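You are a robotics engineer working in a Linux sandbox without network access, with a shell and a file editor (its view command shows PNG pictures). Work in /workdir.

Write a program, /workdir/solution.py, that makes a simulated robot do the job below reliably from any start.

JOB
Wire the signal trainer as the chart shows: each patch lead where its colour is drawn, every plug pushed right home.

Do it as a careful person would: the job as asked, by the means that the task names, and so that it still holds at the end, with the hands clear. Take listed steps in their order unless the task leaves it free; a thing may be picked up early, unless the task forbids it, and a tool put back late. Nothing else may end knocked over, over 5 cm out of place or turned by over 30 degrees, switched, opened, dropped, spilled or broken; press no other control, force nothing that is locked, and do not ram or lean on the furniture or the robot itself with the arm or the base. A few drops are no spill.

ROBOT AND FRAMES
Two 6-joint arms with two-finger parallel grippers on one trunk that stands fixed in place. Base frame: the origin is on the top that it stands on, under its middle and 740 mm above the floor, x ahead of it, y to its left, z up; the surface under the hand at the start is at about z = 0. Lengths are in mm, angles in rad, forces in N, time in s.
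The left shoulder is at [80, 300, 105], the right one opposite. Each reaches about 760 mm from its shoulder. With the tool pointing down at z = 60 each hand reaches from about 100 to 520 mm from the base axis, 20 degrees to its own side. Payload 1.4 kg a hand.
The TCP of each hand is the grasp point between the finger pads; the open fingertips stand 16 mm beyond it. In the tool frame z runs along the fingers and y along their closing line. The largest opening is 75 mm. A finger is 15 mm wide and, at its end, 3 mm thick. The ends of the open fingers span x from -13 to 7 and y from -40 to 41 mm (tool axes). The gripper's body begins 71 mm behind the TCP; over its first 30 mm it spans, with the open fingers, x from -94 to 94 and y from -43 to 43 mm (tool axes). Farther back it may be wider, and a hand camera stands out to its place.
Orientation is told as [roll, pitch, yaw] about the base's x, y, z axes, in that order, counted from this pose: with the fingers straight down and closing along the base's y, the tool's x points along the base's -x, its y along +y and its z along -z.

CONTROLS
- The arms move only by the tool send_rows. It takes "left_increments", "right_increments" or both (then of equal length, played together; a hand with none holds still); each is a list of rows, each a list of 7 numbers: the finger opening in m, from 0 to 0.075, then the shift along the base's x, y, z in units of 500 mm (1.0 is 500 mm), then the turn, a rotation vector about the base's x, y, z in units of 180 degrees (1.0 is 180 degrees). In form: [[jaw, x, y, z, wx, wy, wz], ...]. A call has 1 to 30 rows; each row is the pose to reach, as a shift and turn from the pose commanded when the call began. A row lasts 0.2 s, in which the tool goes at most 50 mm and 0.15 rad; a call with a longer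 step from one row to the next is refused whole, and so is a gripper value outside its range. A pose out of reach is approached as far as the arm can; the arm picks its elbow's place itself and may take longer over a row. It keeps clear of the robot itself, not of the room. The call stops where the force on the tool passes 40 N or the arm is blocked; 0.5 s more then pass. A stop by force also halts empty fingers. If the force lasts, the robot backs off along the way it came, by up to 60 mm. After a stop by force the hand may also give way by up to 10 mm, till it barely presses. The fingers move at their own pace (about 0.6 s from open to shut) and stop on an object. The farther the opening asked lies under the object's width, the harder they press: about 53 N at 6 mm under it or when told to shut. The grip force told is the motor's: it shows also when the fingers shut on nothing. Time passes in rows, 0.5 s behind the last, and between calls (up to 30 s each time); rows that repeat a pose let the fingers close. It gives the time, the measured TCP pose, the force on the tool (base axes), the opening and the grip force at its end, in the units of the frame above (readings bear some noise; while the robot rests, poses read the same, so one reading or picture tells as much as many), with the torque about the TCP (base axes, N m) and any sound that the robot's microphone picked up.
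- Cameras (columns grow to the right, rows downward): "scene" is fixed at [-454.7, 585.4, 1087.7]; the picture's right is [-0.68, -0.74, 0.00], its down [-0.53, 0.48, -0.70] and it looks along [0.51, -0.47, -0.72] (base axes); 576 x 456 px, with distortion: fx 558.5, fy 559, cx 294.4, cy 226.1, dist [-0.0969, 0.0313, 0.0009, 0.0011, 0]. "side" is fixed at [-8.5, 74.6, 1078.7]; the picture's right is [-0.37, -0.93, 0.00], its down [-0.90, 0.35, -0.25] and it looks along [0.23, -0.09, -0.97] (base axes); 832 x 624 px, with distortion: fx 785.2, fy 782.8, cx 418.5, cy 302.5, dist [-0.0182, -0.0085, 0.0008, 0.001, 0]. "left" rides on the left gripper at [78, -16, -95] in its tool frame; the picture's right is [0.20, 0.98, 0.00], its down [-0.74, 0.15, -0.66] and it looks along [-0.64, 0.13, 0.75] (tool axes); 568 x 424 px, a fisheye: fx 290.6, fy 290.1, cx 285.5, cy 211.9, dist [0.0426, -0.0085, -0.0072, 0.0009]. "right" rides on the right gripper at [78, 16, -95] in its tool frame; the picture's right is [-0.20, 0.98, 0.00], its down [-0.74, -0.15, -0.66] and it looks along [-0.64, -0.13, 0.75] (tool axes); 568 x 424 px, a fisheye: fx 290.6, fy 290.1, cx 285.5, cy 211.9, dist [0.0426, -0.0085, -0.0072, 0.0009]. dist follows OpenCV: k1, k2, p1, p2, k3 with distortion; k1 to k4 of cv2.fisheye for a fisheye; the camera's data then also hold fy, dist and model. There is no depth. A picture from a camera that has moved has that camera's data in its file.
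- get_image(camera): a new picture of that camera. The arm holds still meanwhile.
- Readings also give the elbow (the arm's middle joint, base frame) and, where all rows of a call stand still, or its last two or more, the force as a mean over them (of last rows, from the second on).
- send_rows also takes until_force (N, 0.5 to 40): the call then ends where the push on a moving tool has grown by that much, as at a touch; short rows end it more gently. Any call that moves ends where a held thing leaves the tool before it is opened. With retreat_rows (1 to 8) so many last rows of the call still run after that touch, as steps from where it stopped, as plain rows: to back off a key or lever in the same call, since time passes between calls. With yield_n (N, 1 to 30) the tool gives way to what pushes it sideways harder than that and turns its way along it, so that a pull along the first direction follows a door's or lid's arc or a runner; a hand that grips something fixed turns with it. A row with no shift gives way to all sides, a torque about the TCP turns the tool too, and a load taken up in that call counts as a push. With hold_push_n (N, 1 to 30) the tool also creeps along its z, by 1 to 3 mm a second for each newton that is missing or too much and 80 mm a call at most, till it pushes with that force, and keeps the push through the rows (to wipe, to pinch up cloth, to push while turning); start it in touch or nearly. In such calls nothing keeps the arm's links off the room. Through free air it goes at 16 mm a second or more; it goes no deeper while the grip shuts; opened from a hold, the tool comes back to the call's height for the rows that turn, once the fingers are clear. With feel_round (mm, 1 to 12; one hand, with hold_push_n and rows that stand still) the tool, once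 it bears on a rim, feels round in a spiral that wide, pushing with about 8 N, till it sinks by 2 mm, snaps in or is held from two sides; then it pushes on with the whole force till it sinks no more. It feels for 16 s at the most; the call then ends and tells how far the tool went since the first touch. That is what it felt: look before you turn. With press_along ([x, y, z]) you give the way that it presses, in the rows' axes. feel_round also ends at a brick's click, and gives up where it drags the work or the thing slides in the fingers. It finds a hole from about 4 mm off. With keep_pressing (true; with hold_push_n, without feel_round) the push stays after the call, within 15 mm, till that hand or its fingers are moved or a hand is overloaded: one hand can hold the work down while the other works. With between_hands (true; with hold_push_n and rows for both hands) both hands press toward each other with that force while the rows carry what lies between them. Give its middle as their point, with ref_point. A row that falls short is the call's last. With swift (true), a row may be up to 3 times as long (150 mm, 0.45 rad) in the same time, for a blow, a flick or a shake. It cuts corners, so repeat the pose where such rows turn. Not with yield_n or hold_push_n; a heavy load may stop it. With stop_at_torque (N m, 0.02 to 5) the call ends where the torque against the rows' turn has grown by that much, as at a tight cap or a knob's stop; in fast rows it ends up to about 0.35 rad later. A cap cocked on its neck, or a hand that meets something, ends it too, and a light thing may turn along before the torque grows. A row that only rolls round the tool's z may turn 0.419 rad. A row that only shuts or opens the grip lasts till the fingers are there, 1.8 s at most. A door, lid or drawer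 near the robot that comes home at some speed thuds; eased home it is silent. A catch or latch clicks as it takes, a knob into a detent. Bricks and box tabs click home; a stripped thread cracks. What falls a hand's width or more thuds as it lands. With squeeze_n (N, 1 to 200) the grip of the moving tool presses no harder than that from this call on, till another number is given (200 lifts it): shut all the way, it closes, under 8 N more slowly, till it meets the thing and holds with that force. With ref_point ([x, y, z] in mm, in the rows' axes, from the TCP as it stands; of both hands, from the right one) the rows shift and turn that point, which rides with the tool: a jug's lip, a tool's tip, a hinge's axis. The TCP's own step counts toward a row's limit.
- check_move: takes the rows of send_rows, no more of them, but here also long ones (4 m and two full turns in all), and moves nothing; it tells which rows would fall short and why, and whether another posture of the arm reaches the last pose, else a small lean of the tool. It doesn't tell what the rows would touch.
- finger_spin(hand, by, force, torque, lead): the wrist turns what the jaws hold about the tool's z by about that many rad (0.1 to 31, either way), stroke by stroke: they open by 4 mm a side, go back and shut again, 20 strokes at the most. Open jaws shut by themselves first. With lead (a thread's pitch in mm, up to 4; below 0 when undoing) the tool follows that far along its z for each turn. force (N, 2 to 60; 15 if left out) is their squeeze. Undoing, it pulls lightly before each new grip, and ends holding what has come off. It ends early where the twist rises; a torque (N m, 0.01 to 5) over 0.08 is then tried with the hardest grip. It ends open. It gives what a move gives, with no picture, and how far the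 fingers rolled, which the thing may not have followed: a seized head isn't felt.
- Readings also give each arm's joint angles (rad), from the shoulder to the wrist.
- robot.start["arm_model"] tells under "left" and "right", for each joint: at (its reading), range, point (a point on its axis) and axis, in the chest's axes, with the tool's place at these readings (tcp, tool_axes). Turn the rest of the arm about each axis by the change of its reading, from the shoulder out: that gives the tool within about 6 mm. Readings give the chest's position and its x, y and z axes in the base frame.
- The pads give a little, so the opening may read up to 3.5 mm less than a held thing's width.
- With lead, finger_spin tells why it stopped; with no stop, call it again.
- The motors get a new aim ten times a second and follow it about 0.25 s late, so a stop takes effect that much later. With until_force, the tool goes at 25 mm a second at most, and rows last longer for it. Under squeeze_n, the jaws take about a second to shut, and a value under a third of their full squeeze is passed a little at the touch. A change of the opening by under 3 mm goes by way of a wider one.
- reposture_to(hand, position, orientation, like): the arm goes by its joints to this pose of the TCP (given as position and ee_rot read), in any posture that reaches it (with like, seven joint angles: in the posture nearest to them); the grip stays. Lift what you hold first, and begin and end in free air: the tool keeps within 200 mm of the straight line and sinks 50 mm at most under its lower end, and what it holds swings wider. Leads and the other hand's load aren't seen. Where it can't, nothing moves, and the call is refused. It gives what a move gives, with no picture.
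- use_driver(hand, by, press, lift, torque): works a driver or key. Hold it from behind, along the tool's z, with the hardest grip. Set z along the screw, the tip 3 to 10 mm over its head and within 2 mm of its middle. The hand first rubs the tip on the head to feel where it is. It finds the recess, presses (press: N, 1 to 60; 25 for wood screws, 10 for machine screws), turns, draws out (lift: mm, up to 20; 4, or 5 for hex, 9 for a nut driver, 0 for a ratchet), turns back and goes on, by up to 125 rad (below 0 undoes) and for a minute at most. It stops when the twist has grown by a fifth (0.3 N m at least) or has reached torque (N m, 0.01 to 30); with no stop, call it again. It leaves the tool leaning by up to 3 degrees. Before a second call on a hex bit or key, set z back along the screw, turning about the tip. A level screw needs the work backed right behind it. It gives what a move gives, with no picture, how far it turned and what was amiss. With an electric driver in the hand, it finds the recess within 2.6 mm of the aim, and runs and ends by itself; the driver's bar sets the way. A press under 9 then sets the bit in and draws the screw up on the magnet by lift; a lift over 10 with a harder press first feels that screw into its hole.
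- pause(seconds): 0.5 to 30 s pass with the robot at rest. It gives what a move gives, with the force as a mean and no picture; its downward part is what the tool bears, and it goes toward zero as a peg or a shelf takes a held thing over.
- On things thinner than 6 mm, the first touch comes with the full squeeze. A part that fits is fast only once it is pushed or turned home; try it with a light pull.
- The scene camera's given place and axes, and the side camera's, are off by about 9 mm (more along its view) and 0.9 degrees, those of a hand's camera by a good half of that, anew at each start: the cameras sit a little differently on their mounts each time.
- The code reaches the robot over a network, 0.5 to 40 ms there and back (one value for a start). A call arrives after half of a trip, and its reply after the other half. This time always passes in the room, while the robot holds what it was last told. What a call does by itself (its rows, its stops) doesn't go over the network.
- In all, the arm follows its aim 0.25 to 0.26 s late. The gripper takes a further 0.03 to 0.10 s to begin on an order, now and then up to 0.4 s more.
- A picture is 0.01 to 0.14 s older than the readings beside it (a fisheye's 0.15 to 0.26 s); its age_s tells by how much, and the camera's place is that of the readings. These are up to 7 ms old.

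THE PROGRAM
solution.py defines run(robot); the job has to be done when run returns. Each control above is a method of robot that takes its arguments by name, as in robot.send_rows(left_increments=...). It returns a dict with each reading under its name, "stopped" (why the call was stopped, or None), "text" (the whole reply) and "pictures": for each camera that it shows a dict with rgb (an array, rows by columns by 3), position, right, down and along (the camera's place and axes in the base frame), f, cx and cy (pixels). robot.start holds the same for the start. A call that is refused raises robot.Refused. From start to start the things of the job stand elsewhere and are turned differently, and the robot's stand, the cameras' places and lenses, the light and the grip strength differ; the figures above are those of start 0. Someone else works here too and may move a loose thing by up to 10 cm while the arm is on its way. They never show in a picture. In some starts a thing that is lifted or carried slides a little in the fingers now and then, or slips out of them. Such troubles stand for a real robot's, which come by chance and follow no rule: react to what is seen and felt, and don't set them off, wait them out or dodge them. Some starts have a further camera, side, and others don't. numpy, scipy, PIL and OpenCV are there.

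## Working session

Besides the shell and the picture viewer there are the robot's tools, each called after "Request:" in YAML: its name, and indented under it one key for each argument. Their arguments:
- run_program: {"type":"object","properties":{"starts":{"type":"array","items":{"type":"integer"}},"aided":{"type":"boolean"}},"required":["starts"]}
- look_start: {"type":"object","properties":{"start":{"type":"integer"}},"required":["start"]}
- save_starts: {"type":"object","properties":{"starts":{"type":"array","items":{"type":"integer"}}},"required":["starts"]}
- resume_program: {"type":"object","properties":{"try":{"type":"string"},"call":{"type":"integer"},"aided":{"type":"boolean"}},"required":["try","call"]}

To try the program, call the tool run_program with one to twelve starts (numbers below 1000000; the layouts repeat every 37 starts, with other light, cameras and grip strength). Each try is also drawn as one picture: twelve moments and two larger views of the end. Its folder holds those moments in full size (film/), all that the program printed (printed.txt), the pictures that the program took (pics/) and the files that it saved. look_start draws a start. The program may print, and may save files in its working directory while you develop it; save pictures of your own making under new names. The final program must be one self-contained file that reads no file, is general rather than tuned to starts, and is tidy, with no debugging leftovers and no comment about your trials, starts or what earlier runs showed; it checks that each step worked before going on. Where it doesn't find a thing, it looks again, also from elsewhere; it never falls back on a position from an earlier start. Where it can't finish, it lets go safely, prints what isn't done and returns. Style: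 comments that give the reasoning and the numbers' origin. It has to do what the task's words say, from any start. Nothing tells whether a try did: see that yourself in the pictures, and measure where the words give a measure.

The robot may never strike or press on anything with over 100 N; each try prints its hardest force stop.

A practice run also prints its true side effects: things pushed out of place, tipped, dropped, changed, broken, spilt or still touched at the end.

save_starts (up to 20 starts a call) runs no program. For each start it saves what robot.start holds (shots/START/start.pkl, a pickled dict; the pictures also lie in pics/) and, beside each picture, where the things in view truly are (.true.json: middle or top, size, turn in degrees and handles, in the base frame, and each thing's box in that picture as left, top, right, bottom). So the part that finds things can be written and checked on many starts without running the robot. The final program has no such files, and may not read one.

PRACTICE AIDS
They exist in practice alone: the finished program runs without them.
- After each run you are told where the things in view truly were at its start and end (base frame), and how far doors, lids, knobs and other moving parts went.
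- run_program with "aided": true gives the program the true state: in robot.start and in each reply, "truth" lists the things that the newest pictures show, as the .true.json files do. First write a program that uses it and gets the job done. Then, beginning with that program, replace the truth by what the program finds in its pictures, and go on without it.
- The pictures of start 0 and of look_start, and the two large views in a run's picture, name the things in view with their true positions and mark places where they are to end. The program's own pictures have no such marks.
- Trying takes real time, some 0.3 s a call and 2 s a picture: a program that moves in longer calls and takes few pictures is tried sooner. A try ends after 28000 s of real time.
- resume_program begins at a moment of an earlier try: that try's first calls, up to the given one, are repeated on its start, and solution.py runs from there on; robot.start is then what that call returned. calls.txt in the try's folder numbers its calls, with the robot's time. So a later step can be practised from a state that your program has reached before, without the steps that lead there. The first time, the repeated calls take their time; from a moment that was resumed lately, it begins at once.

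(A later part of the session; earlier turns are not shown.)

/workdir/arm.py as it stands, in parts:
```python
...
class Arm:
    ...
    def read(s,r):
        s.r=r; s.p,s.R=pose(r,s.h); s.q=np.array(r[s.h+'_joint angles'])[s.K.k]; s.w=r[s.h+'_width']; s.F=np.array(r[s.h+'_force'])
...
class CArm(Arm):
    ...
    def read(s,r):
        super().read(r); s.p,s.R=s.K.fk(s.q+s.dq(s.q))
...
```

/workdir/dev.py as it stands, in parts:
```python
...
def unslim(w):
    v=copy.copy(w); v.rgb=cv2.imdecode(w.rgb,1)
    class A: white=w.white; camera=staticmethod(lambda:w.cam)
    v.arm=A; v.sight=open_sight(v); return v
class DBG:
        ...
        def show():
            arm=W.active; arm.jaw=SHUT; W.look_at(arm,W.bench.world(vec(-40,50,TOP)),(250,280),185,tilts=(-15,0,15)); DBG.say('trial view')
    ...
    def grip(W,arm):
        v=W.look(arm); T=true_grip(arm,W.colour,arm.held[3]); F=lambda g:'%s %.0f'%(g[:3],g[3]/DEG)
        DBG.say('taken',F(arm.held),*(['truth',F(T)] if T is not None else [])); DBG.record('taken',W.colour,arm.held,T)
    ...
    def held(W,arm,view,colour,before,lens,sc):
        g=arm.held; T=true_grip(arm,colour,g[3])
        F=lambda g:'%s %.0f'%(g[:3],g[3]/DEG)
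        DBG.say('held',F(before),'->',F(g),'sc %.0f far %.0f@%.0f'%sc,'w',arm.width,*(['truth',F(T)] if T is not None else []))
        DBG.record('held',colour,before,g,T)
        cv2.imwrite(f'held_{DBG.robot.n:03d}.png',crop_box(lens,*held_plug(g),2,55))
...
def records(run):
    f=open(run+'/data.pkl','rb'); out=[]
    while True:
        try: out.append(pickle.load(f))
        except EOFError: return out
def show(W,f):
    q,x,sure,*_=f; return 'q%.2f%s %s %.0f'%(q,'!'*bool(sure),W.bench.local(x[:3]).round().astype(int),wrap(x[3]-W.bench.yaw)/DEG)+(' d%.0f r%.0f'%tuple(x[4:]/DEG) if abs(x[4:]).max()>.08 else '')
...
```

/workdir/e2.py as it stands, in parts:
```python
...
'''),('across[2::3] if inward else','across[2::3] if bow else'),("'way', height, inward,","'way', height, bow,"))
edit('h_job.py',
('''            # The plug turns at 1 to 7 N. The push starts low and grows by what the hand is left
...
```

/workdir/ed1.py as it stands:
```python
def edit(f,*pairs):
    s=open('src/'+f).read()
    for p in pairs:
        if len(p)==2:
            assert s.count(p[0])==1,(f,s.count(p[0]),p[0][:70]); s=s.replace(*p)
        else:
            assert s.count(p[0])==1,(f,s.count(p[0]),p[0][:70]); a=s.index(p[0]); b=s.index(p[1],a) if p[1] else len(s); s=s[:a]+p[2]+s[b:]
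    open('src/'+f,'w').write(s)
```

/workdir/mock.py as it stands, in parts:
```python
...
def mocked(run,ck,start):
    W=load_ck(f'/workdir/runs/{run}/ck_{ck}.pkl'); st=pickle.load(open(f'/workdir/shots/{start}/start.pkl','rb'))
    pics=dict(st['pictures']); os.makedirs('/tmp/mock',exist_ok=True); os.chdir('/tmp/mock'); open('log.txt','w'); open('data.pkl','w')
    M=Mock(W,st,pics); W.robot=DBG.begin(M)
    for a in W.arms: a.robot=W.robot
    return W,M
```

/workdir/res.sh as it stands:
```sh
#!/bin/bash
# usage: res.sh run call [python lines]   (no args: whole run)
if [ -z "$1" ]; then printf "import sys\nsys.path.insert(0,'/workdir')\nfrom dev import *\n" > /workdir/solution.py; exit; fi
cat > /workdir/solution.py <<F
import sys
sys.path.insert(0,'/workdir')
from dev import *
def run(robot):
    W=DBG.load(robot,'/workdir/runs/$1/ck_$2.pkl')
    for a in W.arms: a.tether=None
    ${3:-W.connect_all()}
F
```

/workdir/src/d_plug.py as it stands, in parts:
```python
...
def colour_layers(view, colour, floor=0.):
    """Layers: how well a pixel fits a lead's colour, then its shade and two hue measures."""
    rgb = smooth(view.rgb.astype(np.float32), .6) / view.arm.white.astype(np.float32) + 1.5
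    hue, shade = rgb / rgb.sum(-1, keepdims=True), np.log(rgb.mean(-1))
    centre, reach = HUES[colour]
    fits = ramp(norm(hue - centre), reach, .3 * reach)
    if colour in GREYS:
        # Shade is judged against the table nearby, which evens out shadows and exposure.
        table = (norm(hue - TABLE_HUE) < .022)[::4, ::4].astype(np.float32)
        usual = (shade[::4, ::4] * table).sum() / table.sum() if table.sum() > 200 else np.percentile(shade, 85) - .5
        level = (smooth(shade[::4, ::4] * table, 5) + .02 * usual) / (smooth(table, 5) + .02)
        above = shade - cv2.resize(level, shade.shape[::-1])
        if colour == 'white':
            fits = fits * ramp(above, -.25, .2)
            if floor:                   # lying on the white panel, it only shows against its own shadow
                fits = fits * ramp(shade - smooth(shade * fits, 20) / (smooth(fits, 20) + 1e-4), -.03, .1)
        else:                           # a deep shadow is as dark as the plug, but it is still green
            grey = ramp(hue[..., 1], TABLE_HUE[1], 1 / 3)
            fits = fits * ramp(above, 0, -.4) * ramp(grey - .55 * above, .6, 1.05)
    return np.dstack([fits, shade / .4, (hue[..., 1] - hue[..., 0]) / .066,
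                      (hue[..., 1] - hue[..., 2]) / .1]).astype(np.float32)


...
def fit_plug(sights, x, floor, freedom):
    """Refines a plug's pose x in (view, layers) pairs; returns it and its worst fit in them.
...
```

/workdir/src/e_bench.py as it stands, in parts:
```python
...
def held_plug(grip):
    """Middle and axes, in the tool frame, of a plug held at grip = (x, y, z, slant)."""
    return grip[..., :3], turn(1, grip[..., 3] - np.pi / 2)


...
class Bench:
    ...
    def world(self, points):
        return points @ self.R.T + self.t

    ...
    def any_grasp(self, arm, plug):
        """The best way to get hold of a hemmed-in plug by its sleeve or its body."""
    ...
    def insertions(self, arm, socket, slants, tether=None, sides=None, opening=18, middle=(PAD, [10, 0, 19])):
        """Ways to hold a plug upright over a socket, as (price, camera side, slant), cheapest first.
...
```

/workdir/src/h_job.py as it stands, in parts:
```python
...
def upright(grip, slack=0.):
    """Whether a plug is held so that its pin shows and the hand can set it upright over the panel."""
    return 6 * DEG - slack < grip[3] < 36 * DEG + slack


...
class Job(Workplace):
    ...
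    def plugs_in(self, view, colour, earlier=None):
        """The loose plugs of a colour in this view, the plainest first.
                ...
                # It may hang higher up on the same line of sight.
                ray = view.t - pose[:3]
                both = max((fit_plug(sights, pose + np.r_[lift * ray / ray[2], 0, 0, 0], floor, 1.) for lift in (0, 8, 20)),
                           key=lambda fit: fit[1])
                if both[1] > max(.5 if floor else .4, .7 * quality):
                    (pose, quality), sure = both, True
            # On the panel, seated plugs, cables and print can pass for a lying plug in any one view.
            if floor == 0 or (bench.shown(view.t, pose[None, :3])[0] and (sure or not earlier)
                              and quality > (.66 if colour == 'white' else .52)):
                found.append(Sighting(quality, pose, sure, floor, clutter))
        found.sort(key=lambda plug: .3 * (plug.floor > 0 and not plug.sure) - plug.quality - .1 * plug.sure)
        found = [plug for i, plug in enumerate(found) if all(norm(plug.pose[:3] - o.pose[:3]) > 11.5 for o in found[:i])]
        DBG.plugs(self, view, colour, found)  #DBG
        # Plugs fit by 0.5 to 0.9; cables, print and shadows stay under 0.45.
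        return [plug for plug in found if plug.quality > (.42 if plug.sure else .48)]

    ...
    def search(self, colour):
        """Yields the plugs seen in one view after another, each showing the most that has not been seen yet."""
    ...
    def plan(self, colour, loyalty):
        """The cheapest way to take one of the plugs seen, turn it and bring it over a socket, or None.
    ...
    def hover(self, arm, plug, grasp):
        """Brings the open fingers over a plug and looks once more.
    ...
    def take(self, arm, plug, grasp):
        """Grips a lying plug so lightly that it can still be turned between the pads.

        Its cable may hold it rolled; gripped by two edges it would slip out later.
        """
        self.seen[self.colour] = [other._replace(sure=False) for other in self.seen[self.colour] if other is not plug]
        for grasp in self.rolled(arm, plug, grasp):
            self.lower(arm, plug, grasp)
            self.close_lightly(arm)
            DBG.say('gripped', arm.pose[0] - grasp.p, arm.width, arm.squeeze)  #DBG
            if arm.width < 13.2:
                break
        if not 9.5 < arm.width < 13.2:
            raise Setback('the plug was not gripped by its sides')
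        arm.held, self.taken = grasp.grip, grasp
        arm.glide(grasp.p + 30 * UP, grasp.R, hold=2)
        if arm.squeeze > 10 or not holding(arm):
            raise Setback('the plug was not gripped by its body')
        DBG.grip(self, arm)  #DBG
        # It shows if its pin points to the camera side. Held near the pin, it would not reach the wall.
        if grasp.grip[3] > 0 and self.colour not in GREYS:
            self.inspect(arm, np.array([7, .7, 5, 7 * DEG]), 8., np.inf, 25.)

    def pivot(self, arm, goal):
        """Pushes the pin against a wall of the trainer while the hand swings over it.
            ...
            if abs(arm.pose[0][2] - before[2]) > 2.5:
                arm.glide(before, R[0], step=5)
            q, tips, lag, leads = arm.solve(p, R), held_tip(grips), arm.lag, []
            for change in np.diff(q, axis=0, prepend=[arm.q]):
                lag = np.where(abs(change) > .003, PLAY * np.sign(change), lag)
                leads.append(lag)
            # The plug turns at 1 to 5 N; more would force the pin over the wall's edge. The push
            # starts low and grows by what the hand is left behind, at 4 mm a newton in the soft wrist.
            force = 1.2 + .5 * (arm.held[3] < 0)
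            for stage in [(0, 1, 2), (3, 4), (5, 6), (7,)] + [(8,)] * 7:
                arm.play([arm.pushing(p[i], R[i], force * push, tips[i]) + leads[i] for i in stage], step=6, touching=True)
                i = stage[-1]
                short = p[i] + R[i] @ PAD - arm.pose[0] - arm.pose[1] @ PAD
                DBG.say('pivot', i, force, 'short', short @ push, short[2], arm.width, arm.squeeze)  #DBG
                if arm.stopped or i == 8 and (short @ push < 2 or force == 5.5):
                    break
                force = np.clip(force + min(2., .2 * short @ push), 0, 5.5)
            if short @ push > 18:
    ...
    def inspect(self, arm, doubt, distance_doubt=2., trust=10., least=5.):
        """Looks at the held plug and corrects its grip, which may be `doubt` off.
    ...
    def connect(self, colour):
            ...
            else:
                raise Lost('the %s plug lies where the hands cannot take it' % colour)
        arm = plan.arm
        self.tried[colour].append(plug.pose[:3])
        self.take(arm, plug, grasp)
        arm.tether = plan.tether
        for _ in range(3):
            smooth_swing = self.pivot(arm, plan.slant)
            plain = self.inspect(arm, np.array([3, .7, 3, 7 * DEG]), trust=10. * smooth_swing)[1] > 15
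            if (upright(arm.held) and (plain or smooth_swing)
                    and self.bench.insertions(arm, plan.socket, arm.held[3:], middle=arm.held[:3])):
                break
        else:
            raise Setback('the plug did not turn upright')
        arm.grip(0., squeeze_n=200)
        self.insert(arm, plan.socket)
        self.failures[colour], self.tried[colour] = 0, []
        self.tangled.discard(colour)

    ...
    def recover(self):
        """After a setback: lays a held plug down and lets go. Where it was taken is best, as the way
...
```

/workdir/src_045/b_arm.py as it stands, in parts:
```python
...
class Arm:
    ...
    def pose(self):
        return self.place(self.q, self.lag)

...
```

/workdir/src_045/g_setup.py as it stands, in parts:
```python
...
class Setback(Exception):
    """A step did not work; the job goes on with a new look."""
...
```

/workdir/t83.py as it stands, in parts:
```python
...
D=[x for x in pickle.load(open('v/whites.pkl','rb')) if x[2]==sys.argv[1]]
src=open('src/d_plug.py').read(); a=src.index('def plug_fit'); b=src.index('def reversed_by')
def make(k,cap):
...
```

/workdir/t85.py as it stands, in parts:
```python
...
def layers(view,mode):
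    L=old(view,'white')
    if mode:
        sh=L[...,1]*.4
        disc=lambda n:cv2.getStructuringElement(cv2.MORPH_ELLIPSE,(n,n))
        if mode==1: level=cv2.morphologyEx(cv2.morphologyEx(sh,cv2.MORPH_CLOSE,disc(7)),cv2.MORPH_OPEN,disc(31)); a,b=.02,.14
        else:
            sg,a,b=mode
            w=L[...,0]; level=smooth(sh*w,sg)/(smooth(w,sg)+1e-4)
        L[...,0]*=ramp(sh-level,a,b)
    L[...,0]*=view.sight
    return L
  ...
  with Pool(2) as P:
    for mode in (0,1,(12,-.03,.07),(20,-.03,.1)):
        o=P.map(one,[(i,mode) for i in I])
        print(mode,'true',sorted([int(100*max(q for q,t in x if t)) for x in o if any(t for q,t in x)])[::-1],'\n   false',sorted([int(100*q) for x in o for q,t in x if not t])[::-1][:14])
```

```bash
cd /workdir && python3 - <<'E'
from ed1 import edit
edit('h_job.py',
("""        if grasp.grip[3] > 0 and self.colour not in GREYS:
            self.inspect(arm, np.array([7, .7, 5, 7 * DEG]), 8., np.inf, 25.)
""","""        if grasp.grip[3] > 0:
            outline = self.inspect(arm, np.array([7, .7, 5, 7 * DEG]), 8., np.inf, 24.)[1]
            ahead = (arm.held - grasp.grip)[:3] @ held_plug(grasp.grip)[1][:, 0]
            if (outline < 24 or ahead < -6) and self.failures[self.colour] < 3:
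                raise Setback('the plug lies badly in the fingers')
"""),
("""            plain = self.inspect(arm, np.array([3, .7, 3, 7 * DEG]), trust=10. * smooth_swing)[1] > 15
            if (upright(arm.held) and (plain or smooth_swing)
                    and self.bench.insertions(arm, plan.socket, arm.held[3:], middle=arm.held[:3])):
                break
""","""            outline = self.inspect(arm, np.array([3, .7, 3, 7 * DEG]), trust=10. * smooth_swing)[1]
            if outline < 17 and not smooth_swing:
                raise Setback('the plug does not show after turning it')
            if upright(arm.held) and self.bench.insertions(arm, plan.socket, arm.held[3:], middle=arm.held[:3]):
                break
"""),
("""            force = 1.2 + .5 * (arm.held[3] < 0)
""","""            force = 1.2 if arm.held[3] > 0 else 1.7
"""))
E
python3 - <<'E'
# how often would the new rule after a rough swing fire, and how did those end before?
import glob,re
for d in sorted(glob.glob('/workdir/runs/04[345]_start*')):
    L=open(d+'/log.txt',errors='ignore').read().split('\n')
    for i,l in enumerate(L):
        m=re.search(r'pivot (\d) (\S+) short (\S+) (\S+)',l)
        if m: last=[float(x) for x in m.groups()]
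        if 'pivoted at' in l:
            h=re.search(r'-> \[.*?\] (-?\d+) sc (-?\d+) far (-?\d+)@(-?\d+)',L[i+1]); 
            if not h: continue
            smooth=abs(last[2])<5 and last[1]>1.2; sc=int(h.group(2)); far=int(h.group(3)); sc=far if far>max(sc,10) else sc
            if not smooth and sc<24:
                nxt=[x for x in L[i+1:] if re.search('SETBACK|== SEATED|pivoted',x)][:2]
                print(d[14:],last,sc,(re.search('truth.*',L[i+1]) or [''])[0],[x[:45] for x in nxt])
E
```

```text
044_start37 [8.0, 0.77, 0.7, -0.33] 15 truth [-5.8 -3.6 14.4] -51 ['[521] pivoted at [-137.4  126.1   83.6] wound', '[544] == SEATED blue 6']
044_start46 [8.0, 7.31, -15.95, -3.9] 1  ['[650] SETBACK the right arm was held up on it', '[759] SETBACK the right arm was held up on it']
044_start47 [8.0, 0.0, -0.24, 0.05] 21 truth [ 2.7 -3.  13.7] -50 ['[150] pivoted at [-134.9  -63.6   86. ] wound', '[169] == SEATED green 2']
044_start58 [8.0, 0.88, 0.38, 0.05] 18 truth [ 1.2 -2.5 15.9] -50 ['[914] SETBACK the plug gave way in the finger', '[981] pivoted at [ -58.4 -148.6   84.1] wound']
044_start58 [8.0, 0.0, 0.42, 1.89] -8 truth [ 1.3  3.8 13.3] 82 ['[1380] SETBACK the plug gave way in the finge', '[1437] pivoted at [-110.4 -147.9   80. ] woun']
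044_start58 [8.0, 0.32, -0.28, 0.1] -12 truth [-24.4  -5.5  11.1] 87 ['[1464] SETBACK the plug gave way in the finge', '[1506] SETBACK the right arm was held up on i']
045_start38 [8.0, 1.12, -1.24, -4.31] 16 truth [-2.6 -1.4 16.9] -57 ['[612] pivoted at [-137.5  125.8   86.8] wound', '[636] == SEATED blue 6']
045_start38 [8.0, 0.11, 0.99, 1.99] 16  ['[700] == SEATED black 7', '[735] pivoted at [-138.5 -122.6   89.3] wound']
045_start38 [8.0, 0.32, 1.05, -1.22] 11  ['[744] pivoted at [-134.7 -123.3   82.5] wound', '[762] == SEATED black 13']
045_start41 [8.0, 2.83, -5.53, -5.34] 17  ['[1159] pivoted at [-135.8 -125.6   80.4] woun', '[1189] == SEATED black 7']
045_start41 [8.0, 0.55, 0.75, -2.56] 11 truth [ 3.2 -0.6 13.4] -50 ['[1375] SETBACK the right arm was held up on i', '[1458] == SEATED white 12']
045_start41 [8.0, 4.25, -13.71, 0.1] -4 truth [-13.6  -1.5  22.4] 11 ['[1529] SETBACK the right arm was held up on i', '[1578] pivoted at [-112.  -147.1   85.6] woun']
045_start43 [8.0, 0.0, -6.61, 0.82] 20  ['[768] pivoted at [  21.5 -149.7   90.8] wound', '[800] == SEATED black 13']
045_start56 [8.0, 0.39, 0.74, 0.84] 22 truth [ 5.5  2.6 11.3] -52 ['[216] pivoted at [ 21.4 147.5  85.1] wound, s', '[236] == SEATED yellow 3']
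045_start60 [8.0, 0.41, -0.85, 2.55] 22 truth [-5.1 -3.8 12.8] 85 ['[793] pivoted at [-113.  -142.6   83.7] wound', '[924] SETBACK the plug did not go into socket']
045_start60 [8.0, 5.5, 8.22, -7.81] 2 truth [12.1 -6.2 16. ] 10 ['[1033] pivoted at [-130.3 -126.    76.1] woun', '[1057] == SEATED white 5']
045_start76 [8.0, 0.71, 1.04, -3.21] 21 truth [ 5.8 -1.9 13.8] -23 ['[192] pivoted at [-112.6  149.8   87.9] wound', '[223] == SEATED red 10']
045_start76 [8.0, 0.41, 0.3, -3.11] 13 truth [ 9.7 -0.7  6.4] -53 ['[776] pivoted at [-136.  -126.3   83.6] wound', '[801] SETBACK the plug gave way in the finger']
045_start77 [8.0, 0.0, -1.22, 5.39] 19 truth [ 0.2  3.7 13.2] -44 ['[580] SETBACK no wall is in reach to turn the', '[639] pivoted at [ -85.2 -147.1   87.4] wound']
045_start77 [8.0, 0.0, -2.74, 8.36] -10 truth [-7.7 -2.2 20.6] 17 ['[647] SETBACK the right arm was held up on it', '[738] SETBACK no loose white plug was found']
045_start85 [8.0, 0.22, 1.06, 0.21] 14 truth [ 1.5 -0.1 12.5] -51 ['[789] pivoted at [-111.9 -149.6   79. ] wound', '[799] pivoted at [-141.2 -125.9   77.6] wound']
045_start85 [8.0, 0.0, -1.64, 2.54] -10 truth [-3.9  0.9 13.2] 76 ['[799] pivoted at [-141.2 -125.9   77.6] wound', '[800] SETBACK the plug did not turn upright']
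045_start95 [8.0, 3.85, -8.21, 0.74] -11 truth [-9.6  2.2 24.7] 29 ['[1156] pivoted at [-141.5    0.    76.5] woun', '[1226] SETBACK the plug gave way in the finge']
045_start95 [8.0, 5.5, 7.9, 2.11] -8 truth [-9.   2.8 15. ] 61 ['[1301] pivoted at [-134.1   63.    78.3] woun', '[1461] SETBACK the plug did not go into socke']
045_start98 [8.0, 0.57, -0.34, 1.97] -8 truth [-9.7  0.6 -1.9] 16 ['[225] pivoted at [ 22.  158.5  72.7] wound, s', '[240] pivoted at [-130.5   94.5   75.9] wound']
045_start98 [8.0, 0.0, -4.07, 7.32] 1 truth [-11.1   0.1  -2. ] 19 ['[240] pivoted at [-130.5   94.5   75.9] wound', '[248] SETBACK the plug turned in the fingers']
045_start98 [8.0, 0.0, -2.31, 0.89] 16 truth [-4.4 -2.6 13.2] 67 ['[1006] pivoted at [ -58.8 -161.    85.7] woun', '[1007] SETBACK the plug did not turn upright']
045_start98 [8.0, 0.06, 0.03, 0.83] -13 truth [-4.8 -2.  13.2] 69 ['[1007] SETBACK the plug did not turn upright', '[1049] pivoted at [-111.  -146.3   86. ] woun']
```

```bash
cd /workdir && python3 - <<'E'
from ed1 import edit
edit('h_job.py',
("""            if outline < 17 and not smooth_swing:
                raise Setback('the plug does not show after turning it')
            if upright(arm.held) and self.bench.insertions(arm, plan.socket, arm.held[3:], middle=arm.held[:3]):
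                break
""","""            if outline < 9 and not smooth_swing:
                raise Setback('the plug does not show after turning it')
            if (upright(arm.held) and (outline > 15 or smooth_swing)
                    and self.bench.insertions(arm, plan.socket, arm.held[3:], middle=arm.held[:3])):
                break
"""))
E
./seg.sh 045_start56 535 552 "plugs" | cut -c1-170 | head -30; ./seg.sh 045_start98 372 402 "plugs" | cut -c1-170 | head -50
```

```text
[541] gripped [-2.3 2.1 3.2] 16.3 7.2
[543] down [0.9 8.2 2.6] [2 -0.2 9 ]
[544] down [0.8 7.7 1.6] [1.3 3.6 15 ]
[546] STOP stopped in row 1 (right hand): the force on the tool passed its limit at 40 N (t
[547] gripped [0.7 4.1 4.2] 11.8 2.9
[549] taken [5.5 -0 11.9] 65 truth [-0.6 2.3 16.7] 66
[549] travel right way 140 0 to [-58.4 176.7 65.1]
[375] hover [-2.2 1 1.5] side -75.62 wound, spare [202.1 84.7]
[376] held [14.1 0.6 13 ] 26 -> [13.9 0.2 13.3] 25 sc 73 far 72@25 w 10.8 truth [11.7 2.2 17.6] 25
[376] sight 3 tip-hole [-4 2.7 21.2] mouth-kin [0.9 -0.8 0.2]
[381] peck 0.44 [0.4 -1.2 -5.3] [-1.6 -0.2 3.2]
[382] press 10 [1 -1.4 -9.2] [3.1 0.1 12.4] 
[383] press 12 [0.9 -2.3 -10.7] [1.3 0 15.6] 
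[384] press 14 [1.1 -2.4 -11.2] [2 0.9 18.6] 
[385] press 16 [1 -2.5 -11.5] [2.5 0.5 19.4] 
[386] STOP stopped in row 2 (right hand): the force on the tool passed its limit at 40 N (t
[386] press 18 [-0.2 -1.2 -11.3] [-0.2 1.3 2.3] 
[387] press 20 [-0.4 -1.5 -14.4] [-2.3 0.1 22.4] 
[389] STUCK (np.float64(62.0), 3)
[393] sway 2.7
[396] press 12 [-1.5 0.2 -12.4] [-1.8 0.9 15.9] 
[397] press 14 [-1.7 -0.5 -13.6] [1.7 -0.7 20.4] 
[398] STOP stopped in row 2 (right hand): the force on the tool passed its limit at 40 N (t
[398] heard snap
[398] press 16 [-2.3 1.1 -13.6] [-0.4 -0.3 1 ] snap
[399] press 18 [-2.3 0.6 -15.6] [0.3 0.4 23.6] snap
[401] HOME grip [15.9 -0.2 16.5] 27 side -2 tip err [-3 1.1 -2.7]
```

```bash
cd /workdir && head -30 t75.py; (time timeout 500 python3 t75.py) 2>&1 | tail -25 | cut -c1-200
```

```text
from mock import *
def T(name,f):
    t=time.time(); n=DBG.robot.n; t0=M.t
    try: r=f()
    except Setback as e: r=e
    print(name,repr(r)[:80],'calls',DBG.robot.n-n,'sim %.0f cpu %.1f'%(M.t-t0,time.time()-t))
for run,st in (('044_start48',11),('044_start39',2)):
    ck=sorted(int(f.split('_')[-1][:-4]) for f in glob.glob(f'/workdir/runs/{run}/ck_*'))[-1]
    W,M=mocked(run,ck,st); b=W.bench; print(run,b.seated,len(W.workers))
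    heap = vec(-15 if len(W.workers) == 1 else -67, 0, TOP)
    print(sorted(W.wiring, key=lambda colour: (GREYS.index(colour) if colour in GREYS else -1, norm(SOCKETS[list(W.wiring[colour])] - heap).sum())))
    W.colour='yellow'; W.crossed[3]='red'
    for k in range(3): T('wring',lambda:W.wring(3)); print(np.array(W.wrung['red'])/DEG)
    T('unblock',lambda:W.unblock(3))
    M.heard='snap'; b.seated[3]='yellow'
    T('reseat',lambda:W.reseat(3)); T('recover',W.recover)
    os.system('grep -a "WRING\|BUG\|EXAM" log.txt')
['green', 'yellow', 'red', 'blue', 'black', 'white']
wring None calls 19 sim 27 cpu 2.4
[   0.   -99.3 -219.3]
wring None calls 17 sim 28 cpu 2.6
[   0.   -99.3 -219.3 -339.3]
wring None calls 17 sim 24 cpu 2.5
[   0.   -99.3 -219.3 -339.3 -459.3]
unblock None calls 10 sim 13 cpu 0.9
reseat None calls 22 sim 34 cpu 1.3
recover None calls 3 sim 4 cpu 0.0
044_start39 {11: 'green', 2: 'green', 8: 'yellow', 9: 'blue', 6: 'blue', 7: 'black', 13: 'black', 12: 'white', 5: 'white', 10: 'red', 0: 'red'} 2
['green', 'red', 'yellow', 'blue', 'black', 'white']
wring None calls 18 sim 26 cpu 3.2
[  0. 120.]
wring None calls 18 sim 26 cpu 3.1
[  0. 120. 210.]
wring None calls 18 sim 26 cpu 3.2
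[  0. 120. 210. 300.]
unblock None calls 9 sim 9 cpu 0.9
reseat None calls 24 sim 37 cpu 1.3
recover None calls 3 sim 4 cpu 0.0

real	0m22.594s
user	0m21.796s
sys	0m0.813s
```

```bash
cd /workdir && cat mock.py | head -50; cat t45.py | head -30
```

```text
from dev import *
import sys,tempfile
class Mock:
    class Refused(Exception): pass
    def __init__(s,W,start,pics):
        s.start=start; s.W=W; s.pics=pics; s.cmd={a.hand:a.kin.forward(a.q+a.lag) for a in W.arms}; s.q={a.hand:a.q.copy() for a in W.arms}; s.w={a.hand:24. for a in W.arms}; s.t=0; s.K={a.hand:a.kin for a in W.arms}; s.heard=''
    def reply(s):
        r=dict(stopped=None,text='',time=s.t,heard=s.heard)
        for h in s.q:
            p,R=s.K[h].forward(s.q[h]); r[h+'_position']=p; r[h+'_ee_rot']=Rotation.from_matrix(R@DOWN).as_euler('xyz'); r[h+'_width']=s.w[h]; r[h+'_force']=[0,0,0]; r[h+'_finger_force']=4
        return r
    def send_rows(s,**k):
        h='left' if 'left_increments' in k else 'right'; rows=np.array(k[h+'_increments']); p0,R0=s.cmd[h]; assert 1<=len(rows)<=30
        lp,lR=p0,R0
        for r in rows:
            p,R=p0+500*r[1:4],exp_rot(r[4:]*np.pi)@R0; assert norm(p-lp)<50 and norm(log_rot(R@lR.T))<.15,(norm(p-lp),norm(log_rot(R@lR.T))); lp,lR=p,R
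            a=s.K[h].inverse(p,R); s.q[h]=np.clip(s.q[h],a-PLAY,a+PLAY)
        s.cmd[h]=p,R; s.w[h]=r[0]*1e3 if r[0]>0 else 11.5; s.t+=.2*len(rows)+.5
        return s.reply()
    def get_image(s,camera):
        r=s.reply(); r['pictures']={camera:s.pics[camera]}; return r
def mocked(run,ck,start):
    W=load_ck(f'/workdir/runs/{run}/ck_{ck}.pkl'); st=pickle.load(open(f'/workdir/shots/{start}/start.pkl','rb'))
    pics=dict(st['pictures']); os.makedirs('/tmp/mock',exist_ok=True); os.chdir('/tmp/mock'); open('log.txt','w'); open('data.pkl','w')
    M=Mock(W,st,pics); W.robot=DBG.begin(M)
    for a in W.arms: a.robot=W.robot
    return W,M
from mock import *
W,M=mocked('036_start13',291,13); b=W.bench; print(b.seated); arm=W.workers[0]
import traceback
def T(name,f):
    t=time.time(); n=DBG.robot.n; t0=M.t
    try: r=f()
    except Setback as e: r=e
    print(name,repr(r)[:80],'calls',DBG.robot.n-n,'sim %.0f cpu %.1f'%(M.t-t0,time.time()-t))
W.colour='yellow'
T('locate',W.locate_trainer)
T('examine',lambda:W.examine({3:'yellow'})); b.seated[3]='yellow'
for k in range(4): T('unhook',lambda:W.unhook(arm,k))
M.heard='snap'
T('reseat',lambda:W.reseat(3)); T('recover',W.recover); b.seated.pop(3,None)
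W.examine=lambda s:[]
T('rehang',lambda:W.rehang('yellow')); T('recover',W.recover)
W.colour='red'; T('connect',lambda:W.connect('red')); T('recover',W.recover); T('finish',W.finish)
```

```bash
cd /workdir && cat > t87.py <<'E'
from mock import *
d='/workdir/runs/045_start77'
ck=sorted(int(f.split('_')[-1][:-4]) for f in glob.glob(d+'/ck_*'))[-1]
R=[r for r in records(d) if r[1]=='view' and r[0] in (734,738,745,624,618,621)]
W,M=mocked('045_start77',ck,3); b=W.bench; W.colour='white'; arm=W.workers[-1]
V=[unslim(r[2]) for r in R]
for r,v in zip(R,V): print(r[0],[show(W,f) for f in W.plugs_in(v,'white')])
F=W.plugs_in(V[-1],'white',V[-2]); print([show(W,f) for f in F])
W.seen['white']=F; t=time.time(); p=W.plan('white',1); print(p and (p.cost,p.grasp.cost),time.time()-t)
g=b.any_grasp(arm,F[0]); print(g.cost)
plug=Sighting(.8,np.r_[b.world(vec(-220,-100,6)),1.,0,0],True,0.,lambda p:np.zeros(p.shape[:-1]))
for a in np.arange(6):
    plug.pose[3]=a; W.seen['white']=[plug]; t=time.time(); p=W.plan('white',1); print(a,p and (round(p.cost,1),round(p.grasp.grip[3]/DEG)),round(time.time()-t,1))
    if p and a in(0,3):
        W.failures['white']=5*(a==0)
        try:
            W.hover(arm,plug,p.grasp); W.take(arm,plug,p.grasp); arm.tether=p.tether; print(W.pivot(arm,p.slant))
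        except Setback as e: print(e)
        W.recover()
E
python3 t87.py 2>&1 | tail -30; ./res.sh; cat solution.py; rm -rf src_046; cp -r src src_046
```

```text
734 ['q0.67 [-86  21  58] -83 d6 r-0']
738 ['q0.77 [-86  20  58] -85 d1 r22']
745 []
[]
Traceback (most recent call last):
  File "/workdir/t87.py", line 9, in <module>
    W.seen['white']=F; t=time.time(); p=W.plan('white',1); print(p and (p.cost,p.grasp.cost),time.time()-t)
                                        ~~~~~~^^^^^^^^^^^
  File "/workdir/src/h_job.py", line 147, in plan
    socket, other = sorted(self.wiring[colour], key=lambda i: (
                    ~~~~~~^^^^^^^^^^^^^^^^^^^^^^^^^^^^^^^^^^^^^
  File "/workdir/src/h_job.py", line 148, in <lambda>
    i in bench.seated, norm(bench.world(SOCKETS[i]) - plugs[0].pose[:3])))
                                                      ~~~~~^^^
IndexError: list index out of range
import sys
sys.path.insert(0,'/workdir')
from dev import *
```

```bash
cd /workdir && python3 - <<'E'
s=open('t85.py').read()
s=s.replace("""        if mode==1: level=""","""        if mode==2:
            w=L[...,0]; level=.5*smooth(sh*w,20)/(smooth(w,20)+1e-4)+.5*cv2.morphologyEx(cv2.morphologyEx(sh,cv2.MORPH_CLOSE,disc(7)),cv2.MORPH_OPEN,disc(31)); a,b=-.01,.11
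        elif mode==3:
            w=L[...,0]; level=smooth(sh*w,20)/(smooth(w,20)+1e-4); a,b=-.06,.06
        elif mode==1: level=""")
s=s.replace("(0,1,(12,-.03,.07),(20,-.03,.1))","(1,2,3,(20,-.03,.1))")
s=s.replace("sorted([int(100*max(q for q,t in x if t)) for x in o if any(t for q,t in x)])[::-1]","[(R[i][0],int(100*max(q for q,t in x if t))) for i,x in zip(I,o) if any(t for q,t in x)]")
open('t85.py','w').write(s)
E
python3 t85.py
```

```text
1 true [(690, 34), (718, 53), (722, 72), (734, 73), (738, 76), (745, 75), (747, 68), (766, 51), (802, 27), (852, 76), (900, 53), (936, 76), (949, 46), (953, 63), (989, 72), (1032, 76), (1049, 48)] 
   false [68, 63, 62, 62, 60, 60, 59, 59, 59, 57, 56, 56, 56, 55]
2 true [(718, 23), (722, 77), (734, 76), (738, 80), (745, 76), (747, 72), (766, 48), (802, 23), (852, 78), (900, 52), (936, 78), (949, 57), (953, 63), (989, 77), (1032, 77), (1044, 36)] 
   false [68, 66, 64, 63, 62, 60, 59, 59, 58, 58, 57, 57, 57, 57]
3 true [(718, 17), (722, 75), (734, 74), (738, 79), (745, 70), (766, 16), (802, 17), (852, 77), (900, 53), (936, 76), (953, 54), (989, 76), (1032, 78), (1044, 39), (1049, 45)] 
   false [74, 64, 61, 61, 57, 56, 55, 54, 54, 54, 53, 53, 53, 52]
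(20, -0.03, 0.1) true [(718, 53), (722, 73), (734, 67), (738, 77), (745, 62), (757, 44), (766, 18), (802, 16), (852, 73), (900, 51), (936, 72), (989, 76), (1032, 75), (1044, 35)] 
   false [62, 62, 59, 58, 55, 55, 55, 54, 51, 51, 50, 50, 50, 49]
```

```bash
cd /workdir && python3 - <<'E'
from ed1 import edit
edit('d_plug.py',("+ 1e-4), -.03, .1)","+ 1e-4), -.06, .06)"))
edit('h_job.py',("(.66 if colour == 'white' else .52)","(.65 if colour == 'white' else .52)"))
E
python3 t87.py 2>&1 | tail -30;  rm -rf src_046; cp -r src src_046
```

```text
734 ['q0.74 [-86  21  57] -83']
738 ['q0.80 [-86  20  58] -85 d1 r21']
745 ['q0.71 [-88  22  61] -81 d16 r18']
[]
Traceback (most recent call last):
  File "/workdir/t87.py", line 9, in <module>
    W.seen['white']=F; t=time.time(); p=W.plan('white',1); print(p and (p.cost,p.grasp.cost),time.time()-t)
                                        ~~~~~~^^^^^^^^^^^
  File "/workdir/src/h_job.py", line 147, in plan
    socket, other = sorted(self.wiring[colour], key=lambda i: (
                    ~~~~~~^^^^^^^^^^^^^^^^^^^^^^^^^^^^^^^^^^^^^
  File "/workdir/src/h_job.py", line 148, in <lambda>
    i in bench.seated, norm(bench.world(SOCKETS[i]) - plugs[0].pose[:3])))
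                                                      ~~~~~^^^
IndexError: list index out of range
```

```bash
cd /workdir && cat > t88.py <<'E'
from mock import *
d='/workdir/runs/045_start77'
ck=sorted(int(f.split('_')[-1][:-4]) for f in glob.glob(d+'/ck_*'))[-1]
R=[r for r in records(d) if r[1]=='view' and r[0] in (734,738,745,936,852,1032)]
W,M=mocked('045_start77',ck,3); b=W.bench
V={r[0]:unslim(r[2]) for r in R}
for i,j in ((745,738),(738,734),(734,738),(936,852),(745,734)):
    S=[(v,colour_layers(v,'white',TOP)) for v in (V[i],V[j])]
    a,c=W.plugs_in(V[i],'white'),W.plugs_in(V[j],'white')
    print(i,j,[show(W,f) for f in a+c],[show(W,f) for f in W.plugs_in(V[i],'white',V[j])], fit_plug(S,a[0].pose,TOP,1.)[1] if a else None)
E
python3 t88.py
```

```text
745 738 ['q0.71 [-88  22  61] -81 d16 r18', 'q0.80 [-86  20  58] -85 d1 r21'] [] 0.596896832639174
738 734 ['q0.80 [-86  20  58] -85 d1 r21', 'q0.74 [-86  21  57] -83'] ['q0.70! [-86  20  57] -82 d6 r18'] 0.7005002645580432
734 738 ['q0.74 [-86  21  57] -83', 'q0.80 [-86  20  58] -85 d1 r21'] ['q0.70! [-86  20  57] -82 d6 r18'] 0.7020400141449797
936 852 ['q0.76 [-87  20  57] -84', 'q0.77 [-85  20  56] -83'] ['q0.73! [-87  21  61] -80 d12 r12'] 0.7294991605363067
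745 734 ['q0.71 [-88  22  61] -81 d16 r18', 'q0.74 [-86  21  57] -83'] ['q0.66! [-86  22  57] -82 d1 r9'] 0.6517203743900668
```

```bash
cd /workdir && python3 - <<'E'
from ed1 import edit
edit('h_job.py',("quality > (.65 if colour == 'white' else .52))","quality > .52 + (colour == 'white') * (.06 if earlier else .14))"))
E
python3 t87.py 2>&1 | tail -30;  rm -rf src_046; cp -r src src_046
```

```text
734 ['q0.74 [-86  21  57] -83']
738 ['q0.80 [-86  20  58] -85 d1 r21']
745 ['q0.71 [-88  22  61] -81 d16 r18']
['q0.62! [-88  21  61] -83 d4 r26']
None 0.31319665908813477
2.593234535101406
0 (np.float64(2.6), -50) 0.8
False
1 (np.float64(3.5), 60) 0.8
2 (np.float64(2.9), 65) 0.5
3 (np.float64(11.6), 100) 0.5
the plug lies badly in the fingers
4 (np.float64(7.8), 80) 0.9
5 (np.float64(3.5), -55) 0.9
```

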